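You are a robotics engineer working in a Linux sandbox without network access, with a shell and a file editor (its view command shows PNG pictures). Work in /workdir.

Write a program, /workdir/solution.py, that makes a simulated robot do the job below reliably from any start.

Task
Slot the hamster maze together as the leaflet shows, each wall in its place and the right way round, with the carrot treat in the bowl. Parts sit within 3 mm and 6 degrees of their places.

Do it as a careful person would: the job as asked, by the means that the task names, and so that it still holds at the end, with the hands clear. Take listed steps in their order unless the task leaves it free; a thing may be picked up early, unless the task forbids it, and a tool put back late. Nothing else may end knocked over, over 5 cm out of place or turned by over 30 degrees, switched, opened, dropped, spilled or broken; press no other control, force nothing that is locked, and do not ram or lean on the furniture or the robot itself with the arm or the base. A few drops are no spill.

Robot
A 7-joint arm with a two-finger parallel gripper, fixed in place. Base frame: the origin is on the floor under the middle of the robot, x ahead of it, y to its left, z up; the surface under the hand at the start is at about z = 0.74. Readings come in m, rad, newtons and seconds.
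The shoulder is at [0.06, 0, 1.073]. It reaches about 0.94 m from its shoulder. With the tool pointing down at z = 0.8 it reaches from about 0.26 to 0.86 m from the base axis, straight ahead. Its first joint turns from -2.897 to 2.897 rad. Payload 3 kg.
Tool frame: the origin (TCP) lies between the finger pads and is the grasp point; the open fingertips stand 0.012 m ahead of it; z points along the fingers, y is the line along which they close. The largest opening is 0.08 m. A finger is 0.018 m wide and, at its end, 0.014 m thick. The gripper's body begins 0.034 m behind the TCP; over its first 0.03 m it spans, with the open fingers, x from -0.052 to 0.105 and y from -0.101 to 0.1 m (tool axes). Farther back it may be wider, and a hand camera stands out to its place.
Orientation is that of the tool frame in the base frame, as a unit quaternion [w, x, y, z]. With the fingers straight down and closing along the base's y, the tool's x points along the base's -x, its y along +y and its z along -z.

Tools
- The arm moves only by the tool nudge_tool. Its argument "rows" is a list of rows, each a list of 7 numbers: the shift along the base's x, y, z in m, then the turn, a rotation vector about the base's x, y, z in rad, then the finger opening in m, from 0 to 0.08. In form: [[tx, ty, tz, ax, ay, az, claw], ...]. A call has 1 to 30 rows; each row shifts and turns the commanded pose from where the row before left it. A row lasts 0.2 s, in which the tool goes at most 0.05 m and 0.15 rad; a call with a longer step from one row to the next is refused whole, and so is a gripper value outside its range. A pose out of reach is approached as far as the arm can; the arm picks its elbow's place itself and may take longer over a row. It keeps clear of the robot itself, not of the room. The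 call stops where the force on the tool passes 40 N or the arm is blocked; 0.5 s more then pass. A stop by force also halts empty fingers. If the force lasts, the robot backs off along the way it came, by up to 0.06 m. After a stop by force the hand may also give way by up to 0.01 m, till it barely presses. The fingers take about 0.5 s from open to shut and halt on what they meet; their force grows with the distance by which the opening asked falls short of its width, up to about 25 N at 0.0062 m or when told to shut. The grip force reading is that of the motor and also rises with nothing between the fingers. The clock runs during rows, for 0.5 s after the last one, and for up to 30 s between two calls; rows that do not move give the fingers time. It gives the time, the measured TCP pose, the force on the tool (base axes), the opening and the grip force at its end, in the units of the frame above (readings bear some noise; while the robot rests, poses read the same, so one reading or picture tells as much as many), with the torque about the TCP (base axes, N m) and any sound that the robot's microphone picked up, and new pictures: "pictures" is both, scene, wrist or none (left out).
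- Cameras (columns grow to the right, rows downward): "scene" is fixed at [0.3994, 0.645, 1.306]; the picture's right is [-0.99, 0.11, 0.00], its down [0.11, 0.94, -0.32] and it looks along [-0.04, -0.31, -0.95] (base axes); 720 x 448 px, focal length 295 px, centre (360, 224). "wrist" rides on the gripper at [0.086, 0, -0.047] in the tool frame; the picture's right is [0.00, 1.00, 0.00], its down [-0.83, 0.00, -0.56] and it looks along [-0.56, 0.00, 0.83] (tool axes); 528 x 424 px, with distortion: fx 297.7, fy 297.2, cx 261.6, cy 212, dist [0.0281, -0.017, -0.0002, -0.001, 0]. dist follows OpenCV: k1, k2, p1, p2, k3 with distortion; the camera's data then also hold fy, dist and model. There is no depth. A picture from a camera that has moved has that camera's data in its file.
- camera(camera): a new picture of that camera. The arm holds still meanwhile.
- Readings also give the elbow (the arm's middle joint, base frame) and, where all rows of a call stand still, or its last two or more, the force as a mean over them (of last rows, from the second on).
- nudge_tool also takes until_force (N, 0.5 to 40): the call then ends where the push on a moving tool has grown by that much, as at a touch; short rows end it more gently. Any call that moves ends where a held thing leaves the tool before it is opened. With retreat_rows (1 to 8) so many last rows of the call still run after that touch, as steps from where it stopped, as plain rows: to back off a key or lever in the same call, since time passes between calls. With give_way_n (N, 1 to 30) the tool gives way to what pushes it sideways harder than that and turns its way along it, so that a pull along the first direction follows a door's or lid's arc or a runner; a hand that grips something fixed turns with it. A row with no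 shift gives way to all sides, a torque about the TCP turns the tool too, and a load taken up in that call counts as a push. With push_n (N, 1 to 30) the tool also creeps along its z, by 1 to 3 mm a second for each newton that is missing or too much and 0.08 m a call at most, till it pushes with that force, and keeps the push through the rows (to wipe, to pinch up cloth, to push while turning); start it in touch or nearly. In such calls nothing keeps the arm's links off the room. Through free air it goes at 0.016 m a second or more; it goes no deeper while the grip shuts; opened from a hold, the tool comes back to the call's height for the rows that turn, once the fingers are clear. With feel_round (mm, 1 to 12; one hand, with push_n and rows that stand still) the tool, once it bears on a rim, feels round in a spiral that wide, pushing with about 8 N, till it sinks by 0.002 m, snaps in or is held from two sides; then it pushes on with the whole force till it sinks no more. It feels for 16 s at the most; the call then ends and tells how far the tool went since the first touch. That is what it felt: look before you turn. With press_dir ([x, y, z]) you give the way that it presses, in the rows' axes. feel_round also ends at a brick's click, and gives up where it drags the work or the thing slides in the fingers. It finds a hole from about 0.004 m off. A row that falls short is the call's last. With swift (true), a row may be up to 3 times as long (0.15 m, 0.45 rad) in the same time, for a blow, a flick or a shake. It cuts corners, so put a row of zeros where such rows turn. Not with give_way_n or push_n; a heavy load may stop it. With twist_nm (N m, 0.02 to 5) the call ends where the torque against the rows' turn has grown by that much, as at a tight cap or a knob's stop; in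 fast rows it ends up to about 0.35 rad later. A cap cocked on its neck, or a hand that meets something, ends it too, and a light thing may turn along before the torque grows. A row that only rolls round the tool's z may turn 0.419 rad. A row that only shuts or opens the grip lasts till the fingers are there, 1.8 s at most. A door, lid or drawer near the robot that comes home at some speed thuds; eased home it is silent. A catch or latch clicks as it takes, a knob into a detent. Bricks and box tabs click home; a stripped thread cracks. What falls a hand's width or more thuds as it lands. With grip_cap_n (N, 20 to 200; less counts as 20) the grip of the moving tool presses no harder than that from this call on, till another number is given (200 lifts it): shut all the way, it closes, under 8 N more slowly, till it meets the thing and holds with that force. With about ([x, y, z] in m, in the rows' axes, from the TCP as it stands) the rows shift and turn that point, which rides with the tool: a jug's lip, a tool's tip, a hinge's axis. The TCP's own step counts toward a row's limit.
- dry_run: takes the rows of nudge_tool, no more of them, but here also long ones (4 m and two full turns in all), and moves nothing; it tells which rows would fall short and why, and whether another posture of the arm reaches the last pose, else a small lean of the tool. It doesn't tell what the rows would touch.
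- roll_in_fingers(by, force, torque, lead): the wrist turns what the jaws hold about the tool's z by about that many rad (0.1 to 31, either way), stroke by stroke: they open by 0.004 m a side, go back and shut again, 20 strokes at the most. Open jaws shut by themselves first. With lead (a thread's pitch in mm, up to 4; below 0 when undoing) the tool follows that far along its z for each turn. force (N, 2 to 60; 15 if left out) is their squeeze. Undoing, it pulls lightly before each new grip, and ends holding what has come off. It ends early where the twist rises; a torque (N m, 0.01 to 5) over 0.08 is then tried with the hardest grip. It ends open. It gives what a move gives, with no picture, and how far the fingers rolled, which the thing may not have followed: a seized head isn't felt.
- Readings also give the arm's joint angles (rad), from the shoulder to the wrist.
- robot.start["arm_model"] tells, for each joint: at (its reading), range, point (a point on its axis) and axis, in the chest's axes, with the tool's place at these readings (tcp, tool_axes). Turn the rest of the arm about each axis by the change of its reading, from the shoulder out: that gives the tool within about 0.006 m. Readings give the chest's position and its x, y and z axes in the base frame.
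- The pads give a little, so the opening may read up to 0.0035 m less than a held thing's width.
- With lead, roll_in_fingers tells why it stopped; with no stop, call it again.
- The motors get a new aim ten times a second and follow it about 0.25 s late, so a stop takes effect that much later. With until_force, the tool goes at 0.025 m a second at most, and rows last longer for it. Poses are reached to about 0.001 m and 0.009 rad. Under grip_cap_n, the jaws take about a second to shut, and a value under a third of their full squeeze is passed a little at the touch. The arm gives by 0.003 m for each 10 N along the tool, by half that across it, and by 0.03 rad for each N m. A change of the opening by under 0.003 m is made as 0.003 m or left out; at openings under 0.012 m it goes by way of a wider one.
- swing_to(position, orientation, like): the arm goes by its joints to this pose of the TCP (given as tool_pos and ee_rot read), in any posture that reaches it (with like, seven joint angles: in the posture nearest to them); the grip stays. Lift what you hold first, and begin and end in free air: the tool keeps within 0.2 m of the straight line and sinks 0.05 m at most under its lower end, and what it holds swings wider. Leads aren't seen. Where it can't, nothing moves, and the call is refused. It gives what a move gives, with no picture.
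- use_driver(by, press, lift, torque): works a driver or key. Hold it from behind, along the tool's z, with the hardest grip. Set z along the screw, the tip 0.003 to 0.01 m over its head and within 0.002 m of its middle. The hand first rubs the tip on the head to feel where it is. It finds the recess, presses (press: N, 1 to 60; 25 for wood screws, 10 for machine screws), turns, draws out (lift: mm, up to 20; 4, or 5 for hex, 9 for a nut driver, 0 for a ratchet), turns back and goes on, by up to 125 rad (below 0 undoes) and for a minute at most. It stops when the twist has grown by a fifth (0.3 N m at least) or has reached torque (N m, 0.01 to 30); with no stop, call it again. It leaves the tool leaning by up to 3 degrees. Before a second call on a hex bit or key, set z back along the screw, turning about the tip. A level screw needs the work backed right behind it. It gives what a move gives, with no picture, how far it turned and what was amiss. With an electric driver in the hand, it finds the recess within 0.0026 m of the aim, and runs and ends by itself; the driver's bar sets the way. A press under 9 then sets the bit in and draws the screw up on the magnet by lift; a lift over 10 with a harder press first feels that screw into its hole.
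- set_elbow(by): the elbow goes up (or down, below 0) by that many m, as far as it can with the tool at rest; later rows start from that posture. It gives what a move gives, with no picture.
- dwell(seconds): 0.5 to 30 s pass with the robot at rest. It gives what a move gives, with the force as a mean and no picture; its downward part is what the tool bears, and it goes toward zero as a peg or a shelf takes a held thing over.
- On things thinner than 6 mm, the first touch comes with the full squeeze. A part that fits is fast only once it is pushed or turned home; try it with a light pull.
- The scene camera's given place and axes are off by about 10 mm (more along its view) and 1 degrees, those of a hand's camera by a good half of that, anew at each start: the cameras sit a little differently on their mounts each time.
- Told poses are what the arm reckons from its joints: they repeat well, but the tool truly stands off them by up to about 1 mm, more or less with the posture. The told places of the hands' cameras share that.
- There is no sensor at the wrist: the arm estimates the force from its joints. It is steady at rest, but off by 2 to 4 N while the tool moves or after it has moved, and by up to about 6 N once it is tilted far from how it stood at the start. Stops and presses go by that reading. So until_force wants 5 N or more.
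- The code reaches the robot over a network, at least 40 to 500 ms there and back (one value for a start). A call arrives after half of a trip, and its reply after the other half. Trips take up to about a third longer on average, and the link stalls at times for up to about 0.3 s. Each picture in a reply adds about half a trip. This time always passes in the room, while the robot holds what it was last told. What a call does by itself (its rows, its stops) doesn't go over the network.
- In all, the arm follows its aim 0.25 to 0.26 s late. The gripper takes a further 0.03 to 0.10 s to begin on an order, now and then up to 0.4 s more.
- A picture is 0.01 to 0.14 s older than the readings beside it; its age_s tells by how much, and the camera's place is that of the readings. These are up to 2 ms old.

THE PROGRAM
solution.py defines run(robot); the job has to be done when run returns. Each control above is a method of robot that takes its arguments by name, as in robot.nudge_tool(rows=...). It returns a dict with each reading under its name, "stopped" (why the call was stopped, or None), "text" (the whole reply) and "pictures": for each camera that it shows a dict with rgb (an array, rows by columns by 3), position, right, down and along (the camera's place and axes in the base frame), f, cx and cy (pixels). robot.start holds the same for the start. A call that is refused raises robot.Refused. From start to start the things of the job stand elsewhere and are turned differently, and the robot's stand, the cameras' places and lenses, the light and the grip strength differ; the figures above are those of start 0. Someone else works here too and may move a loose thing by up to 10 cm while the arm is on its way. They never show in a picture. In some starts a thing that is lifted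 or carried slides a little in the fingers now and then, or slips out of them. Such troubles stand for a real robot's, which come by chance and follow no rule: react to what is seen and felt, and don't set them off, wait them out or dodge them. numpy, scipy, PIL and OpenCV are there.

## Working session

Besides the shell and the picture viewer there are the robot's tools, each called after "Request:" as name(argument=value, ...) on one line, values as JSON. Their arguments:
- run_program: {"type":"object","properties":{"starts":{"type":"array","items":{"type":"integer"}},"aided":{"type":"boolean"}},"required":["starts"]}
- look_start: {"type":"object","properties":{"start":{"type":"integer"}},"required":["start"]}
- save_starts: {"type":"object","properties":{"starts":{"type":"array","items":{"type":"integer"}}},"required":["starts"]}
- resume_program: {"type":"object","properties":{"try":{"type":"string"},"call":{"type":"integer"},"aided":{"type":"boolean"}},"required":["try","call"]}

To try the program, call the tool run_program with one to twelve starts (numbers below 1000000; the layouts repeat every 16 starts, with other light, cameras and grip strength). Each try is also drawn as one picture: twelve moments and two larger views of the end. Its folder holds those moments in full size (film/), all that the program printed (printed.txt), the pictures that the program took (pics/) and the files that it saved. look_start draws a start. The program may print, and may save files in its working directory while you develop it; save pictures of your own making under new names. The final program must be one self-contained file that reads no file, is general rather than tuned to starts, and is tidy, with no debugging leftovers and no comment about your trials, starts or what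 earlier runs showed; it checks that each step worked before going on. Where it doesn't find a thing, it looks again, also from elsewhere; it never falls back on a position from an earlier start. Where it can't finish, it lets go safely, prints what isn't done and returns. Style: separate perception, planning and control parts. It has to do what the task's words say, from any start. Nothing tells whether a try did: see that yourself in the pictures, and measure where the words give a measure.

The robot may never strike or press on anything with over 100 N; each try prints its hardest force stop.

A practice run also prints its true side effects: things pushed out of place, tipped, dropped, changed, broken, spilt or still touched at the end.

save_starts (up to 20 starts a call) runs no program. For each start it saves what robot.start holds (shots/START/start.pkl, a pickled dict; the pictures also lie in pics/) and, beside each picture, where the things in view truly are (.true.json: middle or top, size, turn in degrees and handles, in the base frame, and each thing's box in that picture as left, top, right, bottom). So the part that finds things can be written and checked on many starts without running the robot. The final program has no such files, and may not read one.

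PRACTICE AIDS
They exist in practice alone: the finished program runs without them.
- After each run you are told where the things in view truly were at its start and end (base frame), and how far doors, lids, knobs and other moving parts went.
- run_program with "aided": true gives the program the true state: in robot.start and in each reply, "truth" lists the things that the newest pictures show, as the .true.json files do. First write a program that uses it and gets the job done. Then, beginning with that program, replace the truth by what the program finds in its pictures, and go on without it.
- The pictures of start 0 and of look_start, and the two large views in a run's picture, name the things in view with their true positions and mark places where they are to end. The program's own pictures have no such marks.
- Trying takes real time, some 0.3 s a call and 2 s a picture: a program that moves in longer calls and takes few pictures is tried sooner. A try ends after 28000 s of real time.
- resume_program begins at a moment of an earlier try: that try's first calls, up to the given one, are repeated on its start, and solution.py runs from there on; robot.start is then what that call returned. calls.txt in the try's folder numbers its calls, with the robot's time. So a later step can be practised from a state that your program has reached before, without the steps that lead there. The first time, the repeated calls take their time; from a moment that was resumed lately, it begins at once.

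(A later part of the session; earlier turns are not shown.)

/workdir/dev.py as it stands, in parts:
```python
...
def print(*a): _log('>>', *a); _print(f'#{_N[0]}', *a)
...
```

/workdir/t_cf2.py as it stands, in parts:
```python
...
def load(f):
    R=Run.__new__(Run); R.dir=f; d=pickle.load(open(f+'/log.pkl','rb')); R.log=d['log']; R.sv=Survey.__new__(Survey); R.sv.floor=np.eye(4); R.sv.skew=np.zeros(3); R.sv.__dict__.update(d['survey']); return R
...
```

View /workdir/runs/063_start206/film.png

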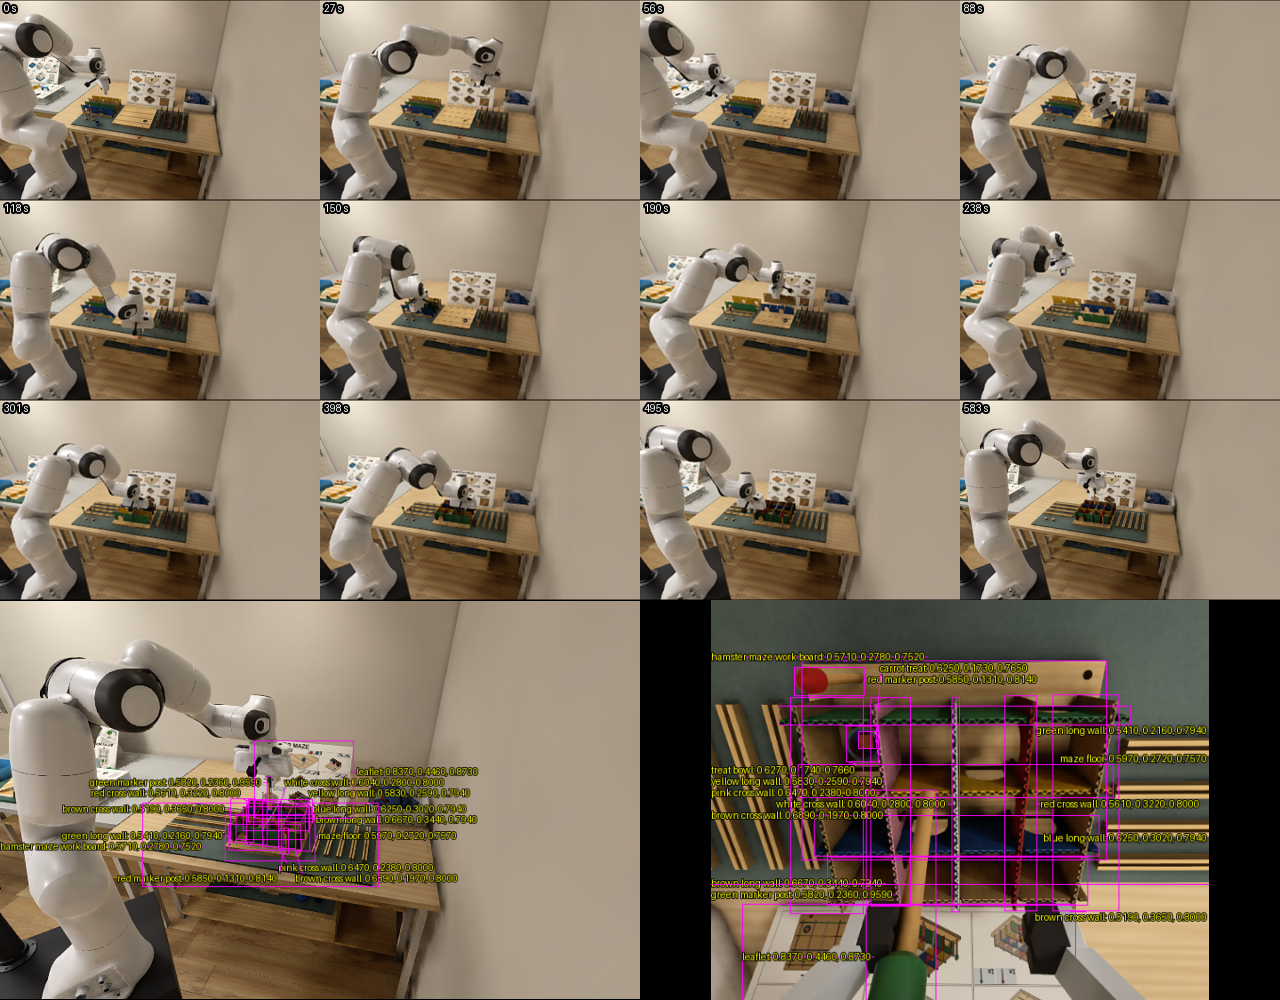

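```bash
cd /workdir && awk '/== green post/{p=1} p' runs/063_start209/log.txt | cut -c1-170 | head -30; ls runs/063_start206/pics | sed -n '200,225p'; cat mont.py; sed -n '/^def holds/,/^def homes/p' src/50_plan.py; sed -n '/^class Post/,/^def leaflet/p' src/20_kit.py
```

```text
== green post (call 315)
 take c[-360.  -109.    44.5] yaw 0.0 roll 0.0 pitch -0.0 hold [ 0.   0.  89.7] lean -0 
   #316 nudge t612 at[-359.4 -109.5  115.6] off[ 0.6 -0.5 -0.1] [ 0.1  0.3 -0. ] F[-0.4 -0.4 -0.2] gap 31.8 q3 0.63 w-0.5,0.8 
   #318 nudge t613 at[-359.6 -109.5  103.7] off[ 0.2 -0.5 -0.2] [ 0.1  0.3 -0. ] F[0.7 0.3 0.3] gap 31.8 q3 0.61 w-0.5,0.8 
   #319 nudge t616 at[-359.  -109.5   74. ] off[ 0.8 -0.6  0.1] [ 0.1  0.3 -0. ] F[-0.4  1.3  0.4] gap 31.8 q3 0.58 w-0.5,0.7 
   #320 nudge t617 at[-358.8 -109.1   74.8] off[ 0.9 -0.1  0.9] [ 0.2  0.2 -0. ] F[0.6 1.7 1.7] gap 7.5 q3 0.58 w-0.5,0.7 
   #322 nudge t618 at[-359.  -109.5   88.9] off[ 0.7 -0.5 -0. ] [ 0.1  0.3 -0. ] F[ 0.8  0.1 -0.6] gap 7.5 q3 0.59 w-0.5,0.8 
   #323 nudge t625 at[-126.  -110.2  118.8] off[-0.  -0.5  0.3] [-0.  -0.1 -0.1] F[0.3 0.4 0.3] gap 7.5 q3 0.37 w-0.2,0.7 
  sight c[-125.6 -109.5   89.1] yaw 89.9 roll -0.1 pitch -0.1 
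   #325 nudge t627 at[-126.3 -110.    93.9] off[ 0.  -0.9 -0.1] [ 0.1 -0.2 -0.2] F[-0.7 -0.3  0. ] gap 7.5 q3 0.35 w-0.2,0.6 
  sight c[-125.7 -108.9   64.3] yaw 89.9 roll -0.1 pitch -0.1 
   #327 nudge t629 at[-127.2 -109.8   94. ] off[-0.6 -0.6 -0.2] [ 0.2 -0.3 -0.3] F[-0.8 -0.2  0.2] gap 7.5 q3 0.35 w-0.2,0.6 
  sight c[-126.7 -108.5   64.3] yaw 89.9 roll -0.1 pitch -0.1 
   #329 nudge t631 at[-126.  -110.    95.1] off[-0.1 -0.3  0.7] [-0.1  0.2 -0.5] F[-0.7 -0.1  0. ] gap 7.5 q3 0.36 w-0.2,0.6 
   #330 nudge t634 at[-126.  -110.1   78.8] off[-0.1 -0.5  5.3] [-0.1  0.1 -0.5] F[-0.8  0.6  0.1] gap 7.5 q3 0.34 w-0.2,0.6 TOUCH
  rises [0.3 0.3]
   #331 nudge t636 at[-127.2 -110.7   79. ] off[-1.3 -0.6  0.2] [-0.2  0.3  0. ] F[-3.7 -0.8  1. ] gap 23.7 q3 0.35 w-0.2,0.6 
   #332 nudge t637 at[-126.3 -110.2  118.2] off[-0.4 -0.1 -0.6] [ 0. -0. -0.] F[-0.7  1.1 -0.7] gap 24.6 q3 0.38 w-0.2,0.7 
   #333 nudge t640 at[-161.5  -99.3  145.5] off[-0.2  0.3 -0.2] [-0.2 -0.1  0.2] F[0.9 0.4 1.5] gap 24.6 q3 0.29 w-0.6,0.9 
   #335 nudge t643 at[-90.3 -99.8 145.5] off[ 0.3 -0.1 -0.2] [ 0.1 -0.1  0.1] F[ 0.4  0.6 -1.9] gap 24.6 q3 0.52 w0.3,0.8 
 confirm pic117 green post 0.24 c[-123.7 -111.5   47.9] yaw 90.0 roll 2.2 pitch -1.1 
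   #337 nudge t648 at[-63.7 -67.8 301. ] off[0.1 0.1 0.4] [ 0.2 -0.2  0.2] F[-0.8  0.3 -1.5] gap 24.6 q3 0.49 w0.2,1.2 
   #339 nudge t651 at[-219.4  -49.8  308.9] off[0.  0.  0.3] [ 0.2 -0.3  0.2] F[0.4 1.4 0.5] gap 24.6 q3 0.45 w-0.4,1.9 
 floor moved [2.5 0.7 0. ] [0.  0.  0.5]
 overview pics 118 119
   #341 nudge t655 at[-273.  -216.7  233.3] off[0.  0.5 0.1] [-0.3 -0.2  0.3] F[-0.7  1.4  0.8] gap 24.6 q3 0.59 w-0.2,1.0 
   #343 nudge t657 at[-167.3 -217.1  233.4] off[-0.3  0.1  0.2] [ 0.4 -0.1  0.1] F[-0.3  1.3 -0.2] gap 24.6 q3 0.33 w0.4,0.8 
   #345 nudge t660 at[ -52.7 -216.9  232.9] off[ 0.3  0.3 -0.3] [ 0.  -0.1  0.3] F[-0.3 -0.4  0.3] gap 24.6 q3 0.36 w-0.2,0.8 
   #347 nudge t663 at[  53.6 -216.9  233.5] off[0.6 0.3 0.3] [0.1 0.  0.3] F[-1.1  0.8 -1.2] gap 24.6 q3 0.08 w0.3,1.0 
   #349 nudge t668 at[-273.1  -17.4  233.2] off[-0.1 -0.2 -0. ] [ 0.1 -0.1  0.6] F[-0.6 -0.3  1.3] gap 24.6 q3 0.33 w-0.4,1.2 
317_wrist.png
319_wrist.json
319_wrist.png
321_wrist.json
321_wrist.png
328_wrist.json
328_wrist.png
330_wrist.json
330_wrist.png
333_wrist.json
333_wrist.png
337_wrist.json
337_wrist.png
340_wrist.json
340_wrist.png
342_wrist.json
342_wrist.png
345_wrist.json
345_wrist.png
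351_wrist.json
351_wrist.png
353_wrist.json
353_wrist.png
355_wrist.json
355_wrist.png
357_wrist.json
import sys
from PIL import Image
def mont(files, out, cols=3, scale=1.0):
    ims=[Image.open(f).convert('RGB') for f in files]
    ims=[i.resize((int(i.width*scale),int(i.height*scale)),Image.LANCZOS) for i in ims]
    w=max(i.width for i in ims);h=max(i.height for i in ims)
    rows=(len(ims)+cols-1)//cols
    M=Image.new('RGB',(w*cols,h*rows))
    for k,i in enumerate(ims): M.paste(i,((k%cols)*w,(k//cols)*h))
    M.save(out)
if __name__=='__main__':
    mont(sys.argv[4:],sys.argv[1],int(sys.argv[2]),float(sys.argv[3]))
def holds(part):
    """Ways to hold a part, as (cost, the tool's pose in the part's frame)."""
    found = []
    if isinstance(part, Wall):
        for yaw, along, lean, depth in product((90, -90), (0, 5, -5, 10, -10, 30, -30, 40, -40, 50, -50, 60, -60),
                                               (0, 10, 20, 30), (20, 11)):
            hold = tool_down((along * MM, 0, part.shape.height - depth * MM), yaw * DEG, lean * DEG)
            if clears(part, hold):
                found.append((abs(along) / 30 + lean / 8 + (20 - depth) / 8, hold))
    elif isinstance(part, Post):
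        found += [(0, tool_down(POST_NECK_Z * EZ, yaw * DEG)) for yaw in range(0, 360, 15)]
        leans = np.array([0, 20, -20, 45, -45, 55, -55, 65, -65, 88, -88])
        for yaw, lean, back in product(range(0, 360, 30), leans, (0, 8.5, 10)):
            if lean or not back:
                grip = (0, -np.sign(lean) * back * MM, POST_HEAD_Z - 0.004 * (abs(lean) < 30))
                hold = pose(rotvec=yaw * DEG * EZ) @ tool_down(grip, 0, lean * DEG)
                found.append((2 + abs(lean) / 60 + back / 10, hold))
    else:
        bowl = isinstance(part, Bowl)
        fingertip = BOWL_HEIGHT - 0.0125 if bowl else CARROT_SIDE / 2 - 0.007
        yaws = ([(yaw, 0) for yaw in range(0, 360, 15)] if bowl else
                [(yaw + skew, abs(skew) / 15) for yaw in range(0, 360, 90) for skew in (0, 7, -7, 18, -18)])
        for lean in np.array([0, 15, -15, 23, -23, 32, -32, 45, -45]) * DEG:
            z = fingertip + 0.012 * np.cos(lean) + 0.009 * abs(np.sin(lean))
            for yaw, cost in yaws:
                hold = pose(rotvec=yaw * DEG * EZ) @ tool_down((0, -0.008 * np.sin(lean), z), 0, lean)
                found.append((cost + abs(lean) / (25 * DEG), hold))
    return found


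def homes(part, floor):
class Post(Part):
    width, least_gap, middle, sag = 2 * POST_HEAD_RADIUS, 0.004, EZ * POST_HEIGHT / 2, 0.018
    aims = (0, 0), (1.2, 0), (-1.2, 0), (2.2, 0), (0.6, 0.9), (0.6, -0.9), (-2.2, 0), (3.3, 0), (-3.3, 0)

    def __init__(self, colour):
        super().__init__(f"{colour} post", pose((*POST_HOLES[colour], SEAT_Z)))
        self.colour = colour

    def boxes(self, frame):
        neck = POST_HEAD_SPAN[0]
        return [Box.between((-r, -r, low), (r, r, high), frame)
                for r, low, high in ((POST_RADIUS, 0, neck), (POST_HEAD_RADIUS, neck, POST_HEIGHT))]


class Wall(Part):
    width, least_gap, sag = THICKNESS, 0.002, 0.04

    def __init__(self, colour, shape, line, doors=()):
        """`line` counts the grooves from the posts' side, or the long walls' slots from the left."""
        home = (pose((0, GROOVE_Y[line], SEAT_Z)) if shape is LONG else
                pose((LONG.slots[line], np.mean(GROOVE_Y), 0), 90 * DEG * EZ))
        super().__init__(f"{colour} {'long' if shape is LONG else 'cross'} wall", home)
        self.colour, self.shape, self.middle = colour, shape, EZ * shape.height / 2
        self.entry = -SEAT_Z if shape is LONG else SEAT_Z + LONG.height
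        self.doors = np.array([bay in doors for bay in range(len(shape.bays))])
        self.symmetric = np.array_equal(self.doors, self.doors[::-1])

    def boxes(self, frame):
        return [wall_box(self.shape, frame)]

    def in_doorway(self, points, margin=0.0):
        beside = np.abs(points[..., :1] - np.array(self.shape.bays)[self.doors])
        return np.any(beside < DOOR_HALF + margin, axis=-1) & (points[..., 2] < self.shape.door_height + margin)


def wall_box(shape, frame, margin=0.0):
    return Box.between((-shape.half - margin, -THICKNESS / 2 - margin, 0),
                       (shape.half + margin, THICKNESS / 2 + margin, shape.height + margin), frame)


def leaflet_parts():
```

```bash
cd /workdir && python - <<'E'
import pickle, cv2, numpy as np
rows=[]
for t,ks in (('063_start206',(103,104,107,108,109)),('063_start209',(112,113,116,117,118))):
    L=pickle.load(open(f'runs/{t}/log.pkl','rb'))
    L=L['log'] if isinstance(L,dict) else L
    ims=[]
    for k in ks[1:]:
        im=cv2.imdecode(L[k]['pictures']['wrist']['rgb'],1)[:,:,::-1]
        im=np.ascontiguousarray(im[170:,130:400]); im=cv2.resize(im,None,fx=1.4,fy=1.4,interpolation=cv2.INTER_CUBIC); cv2.putText(im,f"{k} n{L[k]['n']}",(5,20),0,.6,(0,255,255),2); ims.append(im)
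    rows.append(np.hstack(ims))
cv2.imwrite('v/p.png',np.vstack(rows))
E
grep -n "POST_\w* *=\|POST_\w*,.*=\|LOOSE.*=" src/*.py; cat src/60_arm.py
```

```text
src/20_kit.py:13:POST_HOLES, POST_HOLE_RADIUS = {"green": (-0.126, -0.109), "red": (0.090, -0.109)}, 0.0042
src/20_kit.py:19:FINGERTIP, FINGER_HALF, WIDE_OPEN, LOOSE = 0.012, 0.009, 0.079, 0.009
src/20_kit.py:37:POST_HEIGHT, POST_RADIUS, POST_HEAD_RADIUS, POST_HEAD_SPAN = 0.121, 0.004, 0.008, (0.100, 0.112)
src/20_kit.py:38:POST_HEAD_Z, POST_NECK_Z = np.mean(POST_HEAD_SPAN), 0.0897
src/20_kit.py:64:POST_STANDS = [pose((x, -0.109, BOARD_Z)) for x in (-0.360, -0.300)]
# ----------------------------------------------------------------------------------------------
# Control
# ----------------------------------------------------------------------------------------------

class Arm:
    """Moves the tool. Poses and forces are in `frame`: the base frame at first, later the board's.

    `skew` is the turn by which the tool stands off its told poses. `commanded` is a told pose in the base frame.
    """

    GIVE, TURN_A_ROW, OUT_OF_REACH = 0.0004, 0.14, "out of reach"

    def __init__(self, robot):
        self.robot, self.reply = robot, robot.start
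        self.frame, self.skew = np.eye(4), np.zeros(3)
        self.commanded = tool_pose(self.reply)
        self.opening = min(self.reply["finger_gap"], 0.08)

    @property
    def tool(self):
        return inverse(self.frame) @ turned(tool_pose(self.reply), self.skew)

    @property
    def aim(self):
        return inverse(self.frame) @ turned(self.commanded, self.skew)

    @property
    def force(self):
        return self.frame[:3, :3].T @ self.reply.get("mean force", self.reply["contact_force"])

    @property
    def gap(self):
        return self.reply["finger_gap"]

    @property
    def joints(self):
        return np.array(self.reply["joint angles"])

    def as_told(self, target):
        return turned(self.frame @ target, -self.skew)

    def call(self, control, **arguments):
        try:
            return control(**arguments)
        except self.robot.Refused as refusal:
            self.commanded = tool_pose(self.reply)
            raise Trouble(f"the robot refused a call ({refusal})") from refusal

    def move(self, *poses, pace=0.04, rest=1, **options):
        """Goes straight through the poses at up to `pace` m a row. Returns why it was stopped, or None."""
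        rows = []
        for goal in map(self.as_told, poses):
            shift, rotvec = difference(goal, self.commanded)
            count = max(1, int(np.ceil(max(np.linalg.norm(shift) / pace, np.linalg.norm(rotvec) / self.TURN_A_ROW))))
            shares = np.r_[0.5, np.ones(count - 1), 0.5] / count if count > 1 else [1.0]
            rows += [[*(share * shift), *(share * rotvec), self.opening] for share in shares]
            self.commanded = goal
        rows = np.array(rows + [[0] * 6 + [self.opening]] * rest, float)
        for part in np.array_split(rows, -(-len(rows) // 30)):
            self.reply = self.call(self.robot.nudge_tool, rows=part.tolist(), **options)
            stopped = self.reply["stopped"] or (self.OUT_OF_REACH if self.OUT_OF_REACH in self.reply["text"] else None)
            if stopped:
                self.commanded = tool_pose(self.reply)
                if "left the tool" in stopped:
                    raise Trouble("it slipped out of the fingers")
                return stopped
        return None

    def swing(self, target, joints):
        """Goes to a pose by the joints, into the posture that is nearest to the given one."""
        goal = self.as_told(target)
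        x, y, z, w = Rotation.from_matrix(goal[:3, :3]).as_quat().tolist()
        self.reply = self.call(self.robot.swing_to, position=goal[:3, 3].tolist(), orientation=[w, x, y, z],
                               like=joints.tolist())
        self.commanded = tool_pose(self.reply)

    def lower(self, z, force=6.0, pace=0.005):
        """Goes straight down to a height, or until the tool meets something. Returns whether it met something."""
        return bool(self.move(at_height(self.aim, z), pace=pace, until_force=force))

    def rub(self, poses, force, way=-EZ):
        """Goes through the poses while it presses one way with a steady force."""
        way = self.frame[:3, :3] @ way
        self.move(*poses, push_n=force, press_dir=way.tolist(), rest=2)
        self.commanded = shifted(tool_pose(self.reply), force * self.GIVE * way)

    def press(self, force):
        self.rub([self.aim] * 8, force)

    def grip(self, opening):
        self.opening = opening
        return self.move()

    def settle(self):
        """In free air: brings the elbow back up if it has wandered aside, and the tool to its aim if it has drifted."""
        if abs(self.joints[2]) > 0.7:
            self.reply = self.call(self.robot.set_elbow, by=0.2)
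        aim, (shift, turn) = self.aim, difference(self.aim, self.tool)
        if np.linalg.norm(shift) > 0.0015 or np.linalg.norm(turn) > 0.7 * DEG:
            self.commanded = tool_pose(self.reply)
            self.move(aim, rest=2)

    def look(self):
        return Picture(self.call(self.robot.camera, camera="wrist")["pictures"]["wrist"], self.gap)
```

View /workdir/v/p.png

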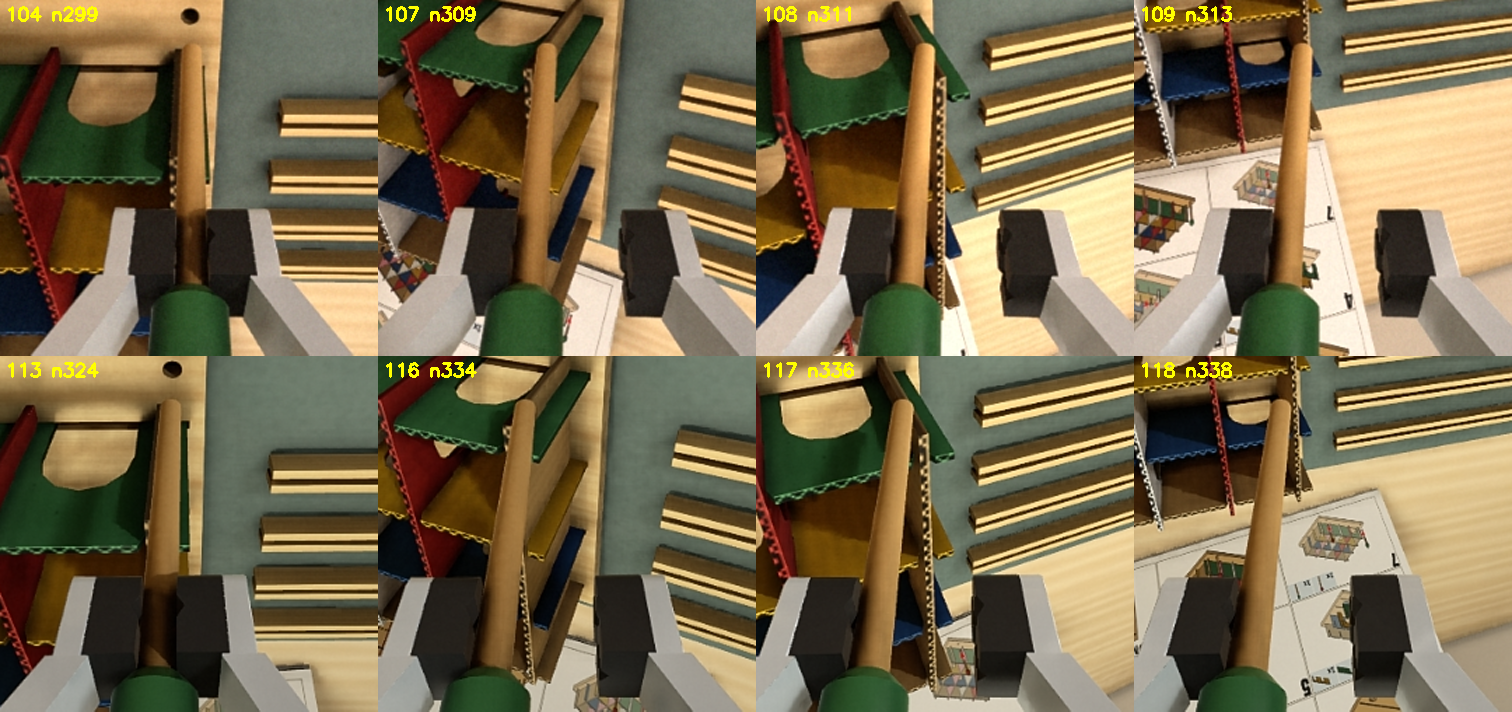

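```bash
cd /workdir && cat > t_rel.py <<'E'
import re,glob,sys
import numpy as np
for pat in sys.argv[1:]:
  out=[]
  for f in sorted(glob.glob(f'runs/{pat}_*/log.txt')):
    part=None; prev=None; grip=None
    for l in open(f):
        if l.startswith('=='): part=l[3:].split(' (')[0]
        m=re.match(r'\s+#(\d+) nudge t\d+ at\[(.*?)\] off\[(.*?)\].*?F\[(.*?)\] gap ([\d.]+)',l)
        if m and part and 'post' in part:
            cur=dict(n=int(m[1]),at=np.array(m[2].split(),float),off=np.array(m[3].split(),float),F=np.array(m[4].split(),float),gap=float(m[5]))
            if prev and prev['gap']>25 and cur['gap']<10: grip=(prev['at'][2],cur['at'][2],cur['gap'])
            if prev and prev['gap']<10 and cur['gap']>20 and grip:
                out.append((f.split('/')[1],part[:3],cur['n'],grip,np.round(cur['at']-prev['at'],1),np.round(cur['F']-prev['F'],1)))
            prev=cur
  d=np.array([np.abs(o[4][:2]).max() for o in out]); print(pat,len(out),'moved>1mm:',(d>1).sum(),'grip z',np.round(np.percentile([o[3][0] for o in out],[0,50,100]),1),'gap',np.percentile([o[3][2] for o in out],[0,50,100]))
  for o,x in zip(out,d):
    if x>1: print('  ',*o)
E
python t_rel.py 042 043 044 046 053 054 063; diff old/src_ctx12a/20_kit.py src/20_kit.py; diff old/src_ctx12a/60_arm.py src/60_arm.py | head -70
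```

```text
042 20 moved>1mm: 0 grip z [72.8 73.8 74.4] gap [7.8 7.9 8. ]
043 24 moved>1mm: 1 grip z [72.8 73.6 74.7] gap [7.8 7.8 8. ]
   043_start136 red 289 (np.float64(73.0), np.float64(73.1), 7.8) [-0.6 -1.1  0.1] [ 0.4  1.  -3.6]
044 22 moved>1mm: 2 grip z [72.8 73.6 74.5] gap [7.8 7.9 8. ]
   044_start152 red 371 (np.float64(73.4), np.float64(73.5), 7.9) [-1.1 -0.5  0.2] [ 0.4 -1.1  0.4]
   044_start154 red 302 (np.float64(73.4), np.float64(73.4), 7.8) [-1.1 -0.7  0. ] [-0.4 -0.3 -0.8]
046 24 moved>1mm: 1 grip z [72.7 73.4 74.8] gap [7.7 7.8 8. ]
   046_start169 gre 312 (np.float64(73.6), np.float64(73.8), 8.0) [-0.1 -1.2  0.1] [-0.1 -0.9 -0.7]
053 22 moved>1mm: 1 grip z [72.8 73.8 74.7] gap [7.8 7.9 8. ]
   053_start192 red 328 (np.float64(73.7), np.float64(73.7), 7.9) [ 0.7 -1.1  0. ] [-0.1  0.  -0.5]
054 20 moved>1mm: 1 grip z [72.7 73.7 74.5] gap [7.8 7.8 8. ]
   054_start195 gre 346 (np.float64(73.3), np.float64(73.4), 7.9) [ 0.3 -1.2  0.1] [-0.3 -0.1 -0.5]
063 22 moved>1mm: 2 grip z [73.  73.6 74.4] gap [7.1 7.8 8. ]
   063_start206 gre 306 (np.float64(74.4), np.float64(74.9), 7.1) [-2.9 -0.3 -0.1] [-6.8 -0.3  1.2]
   063_start209 gre 331 (np.float64(74.0), np.float64(74.8), 7.5) [-1.2 -0.6  0.2] [-2.9 -1.4  0.9]
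19a20
> PAD_THICKNESS, PAD_END = 0.0093, 0.0089
57c58
< LONG = WallShape(half=0.133, height=0.082, slots=(-0.12, -0.06, 0.0, 0.06, 0.12), slot_span=(0.042, 0.082),
---
> LONG = WallShape(half=0.133, height=0.082, slots=(-0.12, -0.06, 0.0, 0.06, 0.12), slot_span=(0.047, 0.082),
59c60
< CROSS = WallShape(half=0.103, height=0.070, slots=(-0.09, -0.03, 0.03, 0.09), slot_span=(0.0, 0.030),
---
> CROSS = WallShape(half=0.103, height=0.070, slots=(-0.09, -0.03, 0.03, 0.09), slot_span=(0.0, 0.035),
146c147
<             Wall("brown", CROSS, 4), Wall("pink", CROSS, 3, (1, 2)),
---
>             Wall("pink", CROSS, 3, (1, 2)), Wall("brown", CROSS, 4),
6c6,9
<     """Moves the tool. Poses and forces are in `frame`: the base frame at first, later the board's."""
---
>     """Moves the tool. Poses and forces are in `frame`: the base frame at first, later the board's.
> 
>     `skew` is the turn by which the tool stands off its told poses. `commanded` is a told pose in the base frame.
>     """
12c15
<         self.frame = np.eye(4)
---
>         self.frame, self.skew = np.eye(4), np.zeros(3)
18c21
<         return inverse(self.frame) @ tool_pose(self.reply)
---
>         return inverse(self.frame) @ turned(tool_pose(self.reply), self.skew)
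22c25
<         return inverse(self.frame) @ self.commanded
---
>         return inverse(self.frame) @ turned(self.commanded, self.skew)
35a39,41
>     def as_told(self, target):
>         return turned(self.frame @ target, -self.skew)
> 
46,47c52,53
<         for target in poses:
<             shift, rotvec = difference(self.frame @ target, self.commanded)
---
>         for goal in map(self.as_told, poses):
>             shift, rotvec = difference(goal, self.commanded)
51c57
<             self.commanded = self.frame @ target
---
>             self.commanded = goal
65c71
<         goal = self.frame @ target
---
>         goal = self.as_told(target)
75,78c81,85
<     def rub(self, poses, force):
<         """Goes through the poses while it presses down with a steady force."""
<         self.move(*poses, push_n=force, press_dir=[0, 0, -1], rest=2)
<         self.commanded = shifted(tool_pose(self.reply), -force * self.GIVE * EZ)
---
>     def rub(self, poses, force, way=-EZ):
>         """Goes through the poses while it presses one way with a steady force."""
>         way = self.frame[:3, :3] @ way
>         self.move(*poses, push_n=force, press_dir=way.tolist(), rest=2)
>         self.commanded = shifted(tool_pose(self.reply), force * self.GIVE * way)
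```

```bash
cd /workdir && for s in 208 212 215; do echo ---- $s; awk '/== red post/{p=1} /== green post/{p=0} p' runs/063_start$s/log.txt | grep -v "measure\|overview" | sed 's/ q3.*w[-0-9.,]*//; s/  */ /g' | cut -c1-130 | head -48; done
```

```text
---- 208
== red post (call 268)
 take c[-300. -109. 44.5] yaw 0.0 roll 0.0 pitch -0.0 hold [ 0. 0. 89.7] lean -0 
 #269 nudge t515 at[-299.8 -109.7 115.4] off[ 0.2 -0.7 -0.3] [-0.3 -0.2 -0.1] F[0.9 1.5 1. ] gap 32.0 
 #270 set_e t516 at[-300. -109.2 115.4] off[-0. -0.2 -0.3] [-0.3 -0.2 -0.1] F[-0.2 0.4 -0.6] gap 32.0 1
 #272 nudge t518 at[-300. -109. 103.5] off[ 0.3 -0. -0.2] [-0.3 -0.2 -0.1] F[ 1.4 -0.4 0.8] gap 32.0 
 #273 nudge t520 at[-300. -109.2 73.5] off[ 0.3 -0.2 -0.2] [-0.3 -0.2 -0.1] F[0.2 0.2 0.6] gap 32.0 
 #274 nudge t521 at[-299.9 -109.2 73.6] off[ 0.5 -0.2 -0.1] [-0.3 -0.2 -0.1] F[0.4 0.2 0.6] gap 8.0 
 #276 nudge t523 at[-299.9 -109.3 88.1] off[ 0.5 -0.3 -0.6] [-0.3 -0.2 -0.1] F[ 0.1 0.6 -2.2] gap 8.0 
 #277 nudge t529 at[ 89.9 -109.8 117.5] off[-0.1 -0.8 -0.1] [-0.2 0.4 -0.3] F[ 0.9 -0.5 -0.3] gap 8.0 
 sight c[ 90. -109.7 88.6] yaw 89.8 roll 0.4 pitch 0.3 
 #279 nudge t532 at[ 90.4 -108.8 93.1] off[ 0.6 -0.3 -0.4] [-0.1 0.6 0. ] F[ 1.2 -0.1 0.9] gap 8.0 
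 sight c[ 90.3 -108.6 64.3] yaw 90.3 roll 0.2 pitch -0.2 
 #281 nudge t534 at[ 89.4 -108.5 93.1] off[-0. 0.3 -0.6] [-0.1 0.2 -0.2] F[ 0.6 -0.4 0.1] gap 8.0 
 sight c[ 89.5 -107.9 64.3] yaw 89.8 roll -0.3 pitch 0.0 
 #283 nudge t536 at[ 89.9 -109.8 93.9] off[-0.2 0.1 -0.1] [-0.2 -0. -0.4] F[-0.8 0.8 1. ] gap 8.0 
 #284 nudge t539 at[ 90. -109.4 77.5] off[-0. 0.5 4.9] [-0.3 0.3 -0.2] F[1.7 1.1 1.3] gap 8.0 TOUCH
 rises [-0.1 -0.1]
 #285 nudge t540 at[ 90.1 -109.5 77.5] off[ 0.1 -0.1 -0. ] [0. 0. 0.] F[1.7 0.8 0.8] gap 25.0 
 #286 nudge t542 at[ 90.3 -110.3 117.6] off[ 0.3 -0.9 0.1] [ 0. -0. -0.1] F[ 0.4 -1.3 -2.3] gap 25.0 
 #287 nudge t544 at[ 55. -100.5 145.6] off[ 0.4 -0.8 -0.1] [-0. -0. -0.1] F[ 1.1 -0.1 0. ] gap 25.0 
 #289 nudge t548 at[ 125.6 -100.5 145.6] off[ 0.2 -0.7 -0.1] [ 0.1 -0.1 0.4] F[-0.3 -0.4 -0.2] gap 25.0 
 confirm pic102 red post 0.61 c[ 88.4 -105.8 48.6] yaw 89.9 roll -1.5 pitch 3.5 
 #291 nudge t555 at[ 90.8 -109.8 134. ] off[ 0.8 -0.8 0. ] [-0. 0. 0.1] F[ 0.7 -0.4 0.5] gap 40.0 
 #293 nudge t558 at[ 90.4 -109.5 94.8] off[ 0.7 -1.3 1. ] [-0. 0. 0.1] F[0.2 0.1 0.9] gap 40.0 
 #294 nudge t559 at[ 90.4 -109.4 94.8] off[ 0.7 -1.2 1. ] [ 0. -0.1 0.1] F[0.6 0.6 2.1] gap 15.0 
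 #295 nudge t560 at[ 90.4 -109.4 93.7] off[ 0.7 -1.2 -0.1] [-0. 0. 0.1] F[ 1.6 -0.5 0.8] gap 25.0 
 #296 nudge t562 at[ 90.2 -109.2 134. ] off[ 0.5 -1. 0.2] [ 0. -0.1 0.1] F[ 0.1 -0.4 -0.5] gap 25.0 
 #297 nudge t565 at[ 96.2 -146.1 146.2] off[ 0.6 -0.9 0.5] [-0. 0.1 -0.2] F[0.8 1.1 0. ] gap 25.0 
 #299 nudge t568 at[ 68.1 -80.4 145.9] off[ 0.7 -0.2 0.2] [-0.1 -0.1 0. ] F[-1.6 1. -0.7] gap 25.0 
 confirm pic105 red post 0.58 c[ 90. -106.8 49. ] yaw 90.0 roll 0.2 pitch 2.4 
 #301 nudge t573 at[ 90.5 -109.9 134.7] off[ 0.5 -0.9 0.7] [-0. 0.1 0.1] F[0.6 0.7 0. ] gap 40.0 
 #303 nudge t577 at[ 89. -108.8 93.9] off[-0.2 -0.8 0.9] [-0. 0.1 0.1] F[1.3 0.1 0.4] gap 40.0 
 #304 nudge t578 at[ 89.1 -108.9 94. ] off[-0.1 -0.9 1. ] [-0. 0.1 0.1] F[ 1.2 -0.2 0.6] gap 15.8 
 #305 nudge t579 at[ 89. -108.8 94. ] off[-0.2 -0.8 1. ] [-0. 0.1 0.1] F[ 1.1 -0.1 0.4] gap 24.8 
 #306 nudge t581 at[ 89.2 -109.2 133.2] off[ 0.1 -1.2 0.2] [-0. 0.1 0.1] F[ 0.1 -0.3 -0.7] gap 24.8 
 #307 nudge t584 at[ 78.6 -145.1 146. ] off[ 0. -1.3 0.3] [ 0. 0.1 -0.1] F[ 2. 0.8 -0.1] gap 24.8 
 #309 nudge t587 at[ 82.9 -73.3 146.2] off[-0.1 -0.2 0.5] [ 0.1 0. -0.2] F[ 0. -1.1 -0.4] gap 24.8 
 confirm pic108 red post 0.63 c[ 90.2 -106.9 49.2] yaw 90.0 roll 0.2 pitch 2.3 
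 #311 nudge t592 at[ 90.6 -109.6 134.5] off[ 0.6 -0.6 0.5] [ 0. -0. 0.1] F[-0.4 0.1 -0.5] gap 39.8 
 #313 nudge t595 at[ 89.3 -108.8 93.5] off[ 0. -0.8 0.2] [ 0. -0. 0.1] F[1. 1. 0.7] gap 39.8 
 #314 nudge t596 at[ 89.3 -108.8 93.6] off[ 0. -0.8 0.3] [ 0. -0. 0.1] F[0.8 1. 0.7] gap 15.8 
 #315 nudge t597 at[ 89.3 -108.8 93.6] off[ 0. -0.8 0.3] [ 0. -0. 0.1] F[0.6 0.7 0.7] gap 24.8 
 #316 nudge t599 at[ 89.4 -109.4 133.9] off[ 0.1 -1.3 0.6] [ 0. -0. 0.1] F[ 1. 0.3 -1.4] gap 24.8 
 #317 nudge t602 at[ 78.9 -144.7 146. ] off[ 0.5 -1. 0.3] [ 0.2 0.1 -0.1] F[ 1.3 -0.1 0.1] gap 24.8 
 #319 nudge t605 at[ 83.3 -73.7 146. ] off[ 0.2 -0.7 0.3] [-0. 0.1 0.1] F[ 0. -1. -0.3] gap 24.8 
 confirm pic111 red post 0.60 c[ 89.8 -109.6 48.7] yaw 90.0 roll -0.3 pitch -0.3 
---- 212
== red post (call 322)
 take c[-300. -109. 44.5] yaw 0.0 roll 0.0 pitch -0.0 hold [ 0. 0. 89.7] lean -0 
 #323 nudge t594 at[-300.6 -109.7 115.9] off[-0.6 -0.7 0.2] [-0. 0.1 0.2] F[ 1.1 -3. 1.2] gap 31.8 
 #324 set_e t595 at[-300.4 -109.4 115.6] off[-0.4 -0.4 -0.1] [-0.1 0.2 0.2] F[ 0. -2.7 -0.4] gap 31.8 1
 #326 nudge t596 at[-300.2 -109.1 103.7] off[ 0.4 -0. -0. ] [-0. 0.1 0.1] F[-0.2 0.2 2.2] gap 31.8 
 #327 nudge t598 at[-300.7 -109.1 73.5] off[-0.1 -0.1 -0.2] [-0. 0.1 0.1] F[-0.8 -1.1 1.8] gap 31.8 
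 #328 nudge t599 at[-300.6 -109.1 73.5] off[-0.1 -0. -0.2] [-0. 0.1 0.1] F[-0.8 -1.2 2.1] gap 7.8 
 #330 nudge t601 at[-300.1 -109. 89.1] off[0.4 0.1 0.4] [-0. 0.1 0.1] F[ 0.1 -0.5 -0.2] gap 7.8 
 #331 nudge t607 at[ 90.1 -109.4 117.5] off[ 0.1 -0.8 0.1] [-0. -0.1 0.2] F[-1.5 -1.5 1.5] gap 7.8 
 sight c[ 89.9 -109.5 88.5] yaw 90.1 roll -0.1 pitch -0.0 
 #333 nudge t609 at[ 90.5 -108.4 93.5] off[ 0.4 -0.4 0.1] [-0. -0.2 0.3] F[-0.6 -0.8 3.4] gap 7.8 
 sight c[ 90. -108.7 64.5] yaw 90.1 roll -0.1 pitch -0.0 
 #335 nudge t611 at[ 90.5 -108.4 93.5] off[ 0.3 -0.1 0.1] [ 0. -0.3 0.4] F[-0.5 -0.9 3.4] gap 7.8 
 sight c[ 90. -108.7 64.5] yaw 90.1 roll -0.1 pitch -0.0 
 #337 nudge t612 at[ 90.7 -108.4 93.5] off[0.4 0.1 0. ] [-0.1 0.2 -0. ] F[-0.3 -0.7 1.3] gap 7.8 
 #338 nudge t615 at[ 91. -108.4 77.6] off[0.7 0.1 5.2] [ 0. 0.2 -0. ] F[-1.1 -1.4 3.7] gap 7.8 TOUCH
 rises [0.2 0.2]
 #339 nudge t616 at[ 91. -108.5 77.5] off[ 0.1 -0.1 -0.1] [0. 0. 0.] F[-0.9 -1.3 2.9] gap 24.8 
 #340 nudge t618 at[ 91.2 -108.8 117.2] off[ 0.2 -0.4 -0.4] [ 0. -0. -0.] F[-0.4 -0.8 -0.2] gap 24.8 
 #341 nudge t620 at[ 54.4 -99.3 146.2] off[-0.3 0.1 0.5] [ 0.1 -0.1 0. ] F[-0.1 -1.9 1.1] gap 24.8 
 #343 nudge t623 at[ 125.2 -100. 146. ] off[-0.3 -0.1 0.3] [ 0. -0.3 0.2] F[-0.4 -0. 0.7] gap 24.8 
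 confirm pic119 red post 0.61 c[ 88.2 -106.2 48.6] yaw 90.0 roll -1.7 pitch 3.1 
 #345 nudge t628 at[ 90.2 -109.6 134.5] off[ 0.2 -0.6 0.5] [-0.3 -0.1 0. ] F[-0.6 -0.4 1.2] gap 40.0 
 #347 nudge t631 at[ 90. -109.8 93.9] off[-0.3 -1.1 0.3] [-0.3 -0.1 0. ] F[-0.8 0.1 1.5] gap 40.0 
 #348 nudge t632 at[ 90.3 -109. 93.8] off[ 0. -0.3 0.2] [-0.1 -0.1 0. ] F[-0.2 0.1 1.3] gap 15.9 
 #349 nudge t633 at[ 90.3 -109. 93.8] off[ 0. -0.3 0.2] [-0.1 -0.1 0. ] F[-0.4 -0.3 1.2] gap 24.8 
 #350 nudge t635 at[ 90.5 -108.9 134.2] off[ 0.2 -0.2 0.6] [-0.1 -0.1 0. ] F[-0.8 -0.7 -0.1] gap 24.8 
 #351 nudge t637 at[ 81.1 -74.1 146.2] off[-0.1 -0.7 0.5] [-0.2 0.1 -0.3] F[ 0.6 -0.4 1.7] gap 24.8 
 #353 nudge t640 at[ 115.1 -136.3 145.9] off[-0. -0.7 0.2] [-0.1 0.1 0. ] F[-1.1 0.1 -0.2] gap 24.8 
 confirm pic122 red post 0.62 c[ 92.5 -106.9 48.7] yaw 90.1 roll 2.8 pitch 2.3 
 #355 nudge t646 at[ 90.3 -109.6 135. ] off[ 0.3 -0.6 1. ] [-0. -0.3 -0.1] F[ 0.1 -1.7 1.4] gap 40.0 
 #357 nudge t649 at[ 89.8 -109.1 94.1] off[-0. -0.8 1.1] [-0. -0.3 -0.1] F[-0.7 -1. 0.9] gap 40.0 
 #358 nudge t650 at[ 90. -108.8 94.4] off[ 0.1 -0.6 1.4] [-0. -0.3 -0.1] F[-0.8 -0.1 3.3] gap 15.5 
 #359 nudge t651 at[ 89.9 -108.8 93.3] off[ 0. -0.5 0.3] [-0. -0.3 -0.1] F[-1. -1.6 2.1] gap 25.5 
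 #360 nudge t652 at[ 90.1 -109.1 133.5] off[ 0.2 -0.8 0.5] [-0. -0.3 -0.1] F[-0.8 -0.9 -0.1] gap 25.5 
 #361 nudge t654 at[ 56.9 -124.9 147. ] off[-0. -0.2 1.3] [ 0.1 -0.2 0. ] F[ 0. -0.4 0.1] gap 25.5 
 #363 nudge t657 at[111.4 -79.3 146.7] off[ 0.3 -0.2 1. ] [ 0.1 -0.1 -0.1] F[-1.2 -1.6 0.9] gap 25.5 
 confirm pic125 red post 0.62 c[ 87.4 -106.5 48.9] yaw 90.0 roll -2.5 pitch 2.4 
 #365 nudge t663 at[ 90.3 -109.9 135. ] off[ 0.3 -0.9 1. ] [ 0.1 0. -0. ] F[-2.8 -1.3 0.9] gap 40.3 
 #367 nudge t666 at[ 90.2 -108.8 93.6] off[ 0.4 -0.7 0.6] [ 0.1 0. -0. ] F[ 0.1 -0.6 1.4] gap 40.3 
 #368 nudge t667 at[ 90.1 -108.8 93.6] off[ 0.3 -0.8 0.6] [ 0.1 0. -0. ] F[ 0.1 -0.6 1.5] gap 15.5 
 #369 nudge t668 at[ 90.1 -108.8 93.6] off[ 0.3 -0.8 0.6] [ 0.1 0. -0. ] F[ 0.1 -0.8 1.4] gap 24.8 
 #370 nudge t669 at[ 90.3 -108.8 133.6] off[ 0.4 -0.8 0.6] [ 0.1 0. -0. ] F[-1.3 -0.9 -0.8] gap 24.8 
 #371 nudge t672 at[ 71.3 -78.5 147. ] off[ 0.6 -0.6 1.3] [-0.1 0.2 -0.1] F[ 0.1 -1.6 2.1] gap 24.8 
 #372 nudge t673 at[ 70.1 -77.9 145.5] off[-0.6 -0. -0.2] [-0.1 0.2 -0.1] F[ 0.5 -1.1 1.8] gap 24.8 
 #374 nudge t676 at[ 122.2 -126.6 145.2] off[ 0.2 -0. -0.5] [ 0.1 -0.3 0.1] F[-1. -0.8 0.6] gap 24.8 
 confirm pic128 red post 0.57 c[ 90. -108.9 48.9] yaw 90.0 roll -0.0 pitch -0.0 
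---- 215
== red post (call 289)
 take c[-300. -109. 44.5] yaw 0.0 roll 0.0 pitch -0.0 hold [ 0. 0. 89.7] lean -0 
 #290 nudge t523 at[-299.7 -108.8 115.7] off[ 0.3 0.2 -0. ] [ 0.1 -0.2 0.1] F[-1.3 -1.5 -0.7] gap 31.8 
 #291 set_e t524 at[-299.4 -108.6 115.5] off[ 0.6 0.4 -0.2] [ 0.1 -0.2 0.1] F[-1.6 -0.8 -0.8] gap 31.8 1
 #293 nudge t525 at[-299.5 -108.4 102.6] off[ 0.4 0.7 -0.9] [ 0.1 -0.2 0.1] F[-1.7 -1.4 0.4] gap 31.8 
 #294 nudge t527 at[-299.6 -108.5 73.7] off[0.3 0.6 0.2] [ 0.1 -0.2 0.1] F[-0.9 -0.5 0.8] gap 31.8 
 #295 nudge t528 at[-299.6 -108.6 73.7] off[0.2 0.6 0.2] [ 0.1 -0.2 0.1] F[-1.1 -0.6 0.8] gap 7.8 
 #297 nudge t530 at[-299.4 -108.8 88.1] off[ 0.4 0.4 -0.4] [ 0.1 -0.2 0.1] F[-0.8 -0.2 -0.7] gap 7.8 
 #298 nudge t536 at[ 90.9 -107.1 117.1] off[ 0.9 1.4 -0.3] [-0.1 -0.2 -0.1] F[-0.7 -0.1 0.1] gap 7.8 
 #299 nudge t538 at[ 89.7 -108.3 117. ] off[-0.3 0.2 -0.4] [-0.1 -0.2 -0.1] F[-0.8 -0.4 -0.2] gap 7.8 
 sight c[ 89.7 -108.9 88.1] yaw 89.9 roll -0.2 pitch 0.0 
 #301 nudge t540 at[ 89.9 -108.8 93.9] off[-0.4 -0.2 0. ] [0.1 0.1 0.3] F[-1.8 -1.1 -1.1] gap 7.8 
 sight c[ 89.8 -109.1 65.1] yaw 90.4 roll 0.2 pitch -0.2 
 #303 nudge t542 at[ 89.9 -108.7 93.6] off[-0.5 -0.2 0.3] [ 0. -0. 0.3] F[-1.6 -0.6 -0.6] gap 7.8 
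 sight c[ 89.9 -109.2 64.9] yaw 89.9 roll -0.2 pitch 0.1 
 #305 nudge t543 at[ 90.2 -109.1 92.4] off[-0.4 -0.7 -0.5] [0.2 0.2 0. ] F[-2.3 -1.1 -1. ] gap 7.8 
 #306 nudge t546 at[ 90.3 -108.5 77.5] off[-0.3 -0.2 5.1] [0.3 0. 0. ] F[-1.6 -2.5 -0.9] gap 7.8 TOUCH
 rises [0.1 0.1]
 #307 nudge t547 at[ 90.4 -108.6 77.4] off[ 0.1 -0.1 -0.1] [ 0. -0. 0.1] F[-1.7 -2.4 -0.9] gap 24.8 
 #308 nudge t549 at[ 90.5 -108.9 117.9] off[ 0.2 -0.4 0.4] [ 0.1 -0. -0. ] F[-1.7 -1.8 -0.7] gap 24.8 
 #309 nudge t551 at[ 54.8 -99.2 146.5] off[0.1 0.4 0.7] [ 0. 0.1 -0.2] F[-0.3 -1.1 -1.7] gap 24.8 
 #311 nudge t554 at[ 125.7 -100.1 145.5] off[ 0.3 -0.2 -0.3] [-0.3 0.2 0. ] F[-2.8 -0.9 0.7] gap 24.8 
 confirm pic109 red post 0.64 c[ 88.2 -108. 48.7] yaw 90.0 roll -1.7 pitch 0.9 
 #313 nudge t560 at[ 90.5 -108.9 134.6] off[0.5 0.1 0.6] [-0.2 0.2 0.4] F[-1. -0.3 -0.3] gap 40.0 
 #315 nudge t562 at[ 90.7 -109.3 93.3] off[ 0.9 -0.3 -0.4] [-0.2 0.2 0.4] F[-1.1 -1.1 -0.1] gap 40.0 
 #316 nudge t564 at[ 90.7 -109.3 93.5] off[ 0.9 -0.3 -0.2] [-0.1 0.3 -0.2] F[-1.6 -1.2 -0.2] gap 15.9 
 #317 nudge t565 at[ 90.7 -109.3 93.5] off[ 0.9 -0.3 -0.2] [-0.1 0.3 -0.2] F[-1.6 -1.2 -0.2] gap 24.8 
 #318 nudge t567 at[ 90.3 -109.1 133.9] off[ 0.5 -0.1 0.2] [ 0. 0.3 -0.2] F[-2.3 -0.3 0.1] gap 24.8 
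 #319 nudge t569 at[ 63.9 -84.1 145.6] off[ 0.7 0. -0.2] [-0.1 0.2 -0.1] F[-1.1 -0.8 -0.7] gap 24.8 
 #321 nudge t572 at[ 126. -117.6 145.6] off[ 0.4 -0.1 -0.2] [-0.1 0.2 0.2] F[-2.3 -0.5 -0.9] gap 24.8 
 confirm pic112 red post 0.60 c[ 90.1 -109.1 48.7] yaw 90.0 roll 0.1 pitch -0.6 
```

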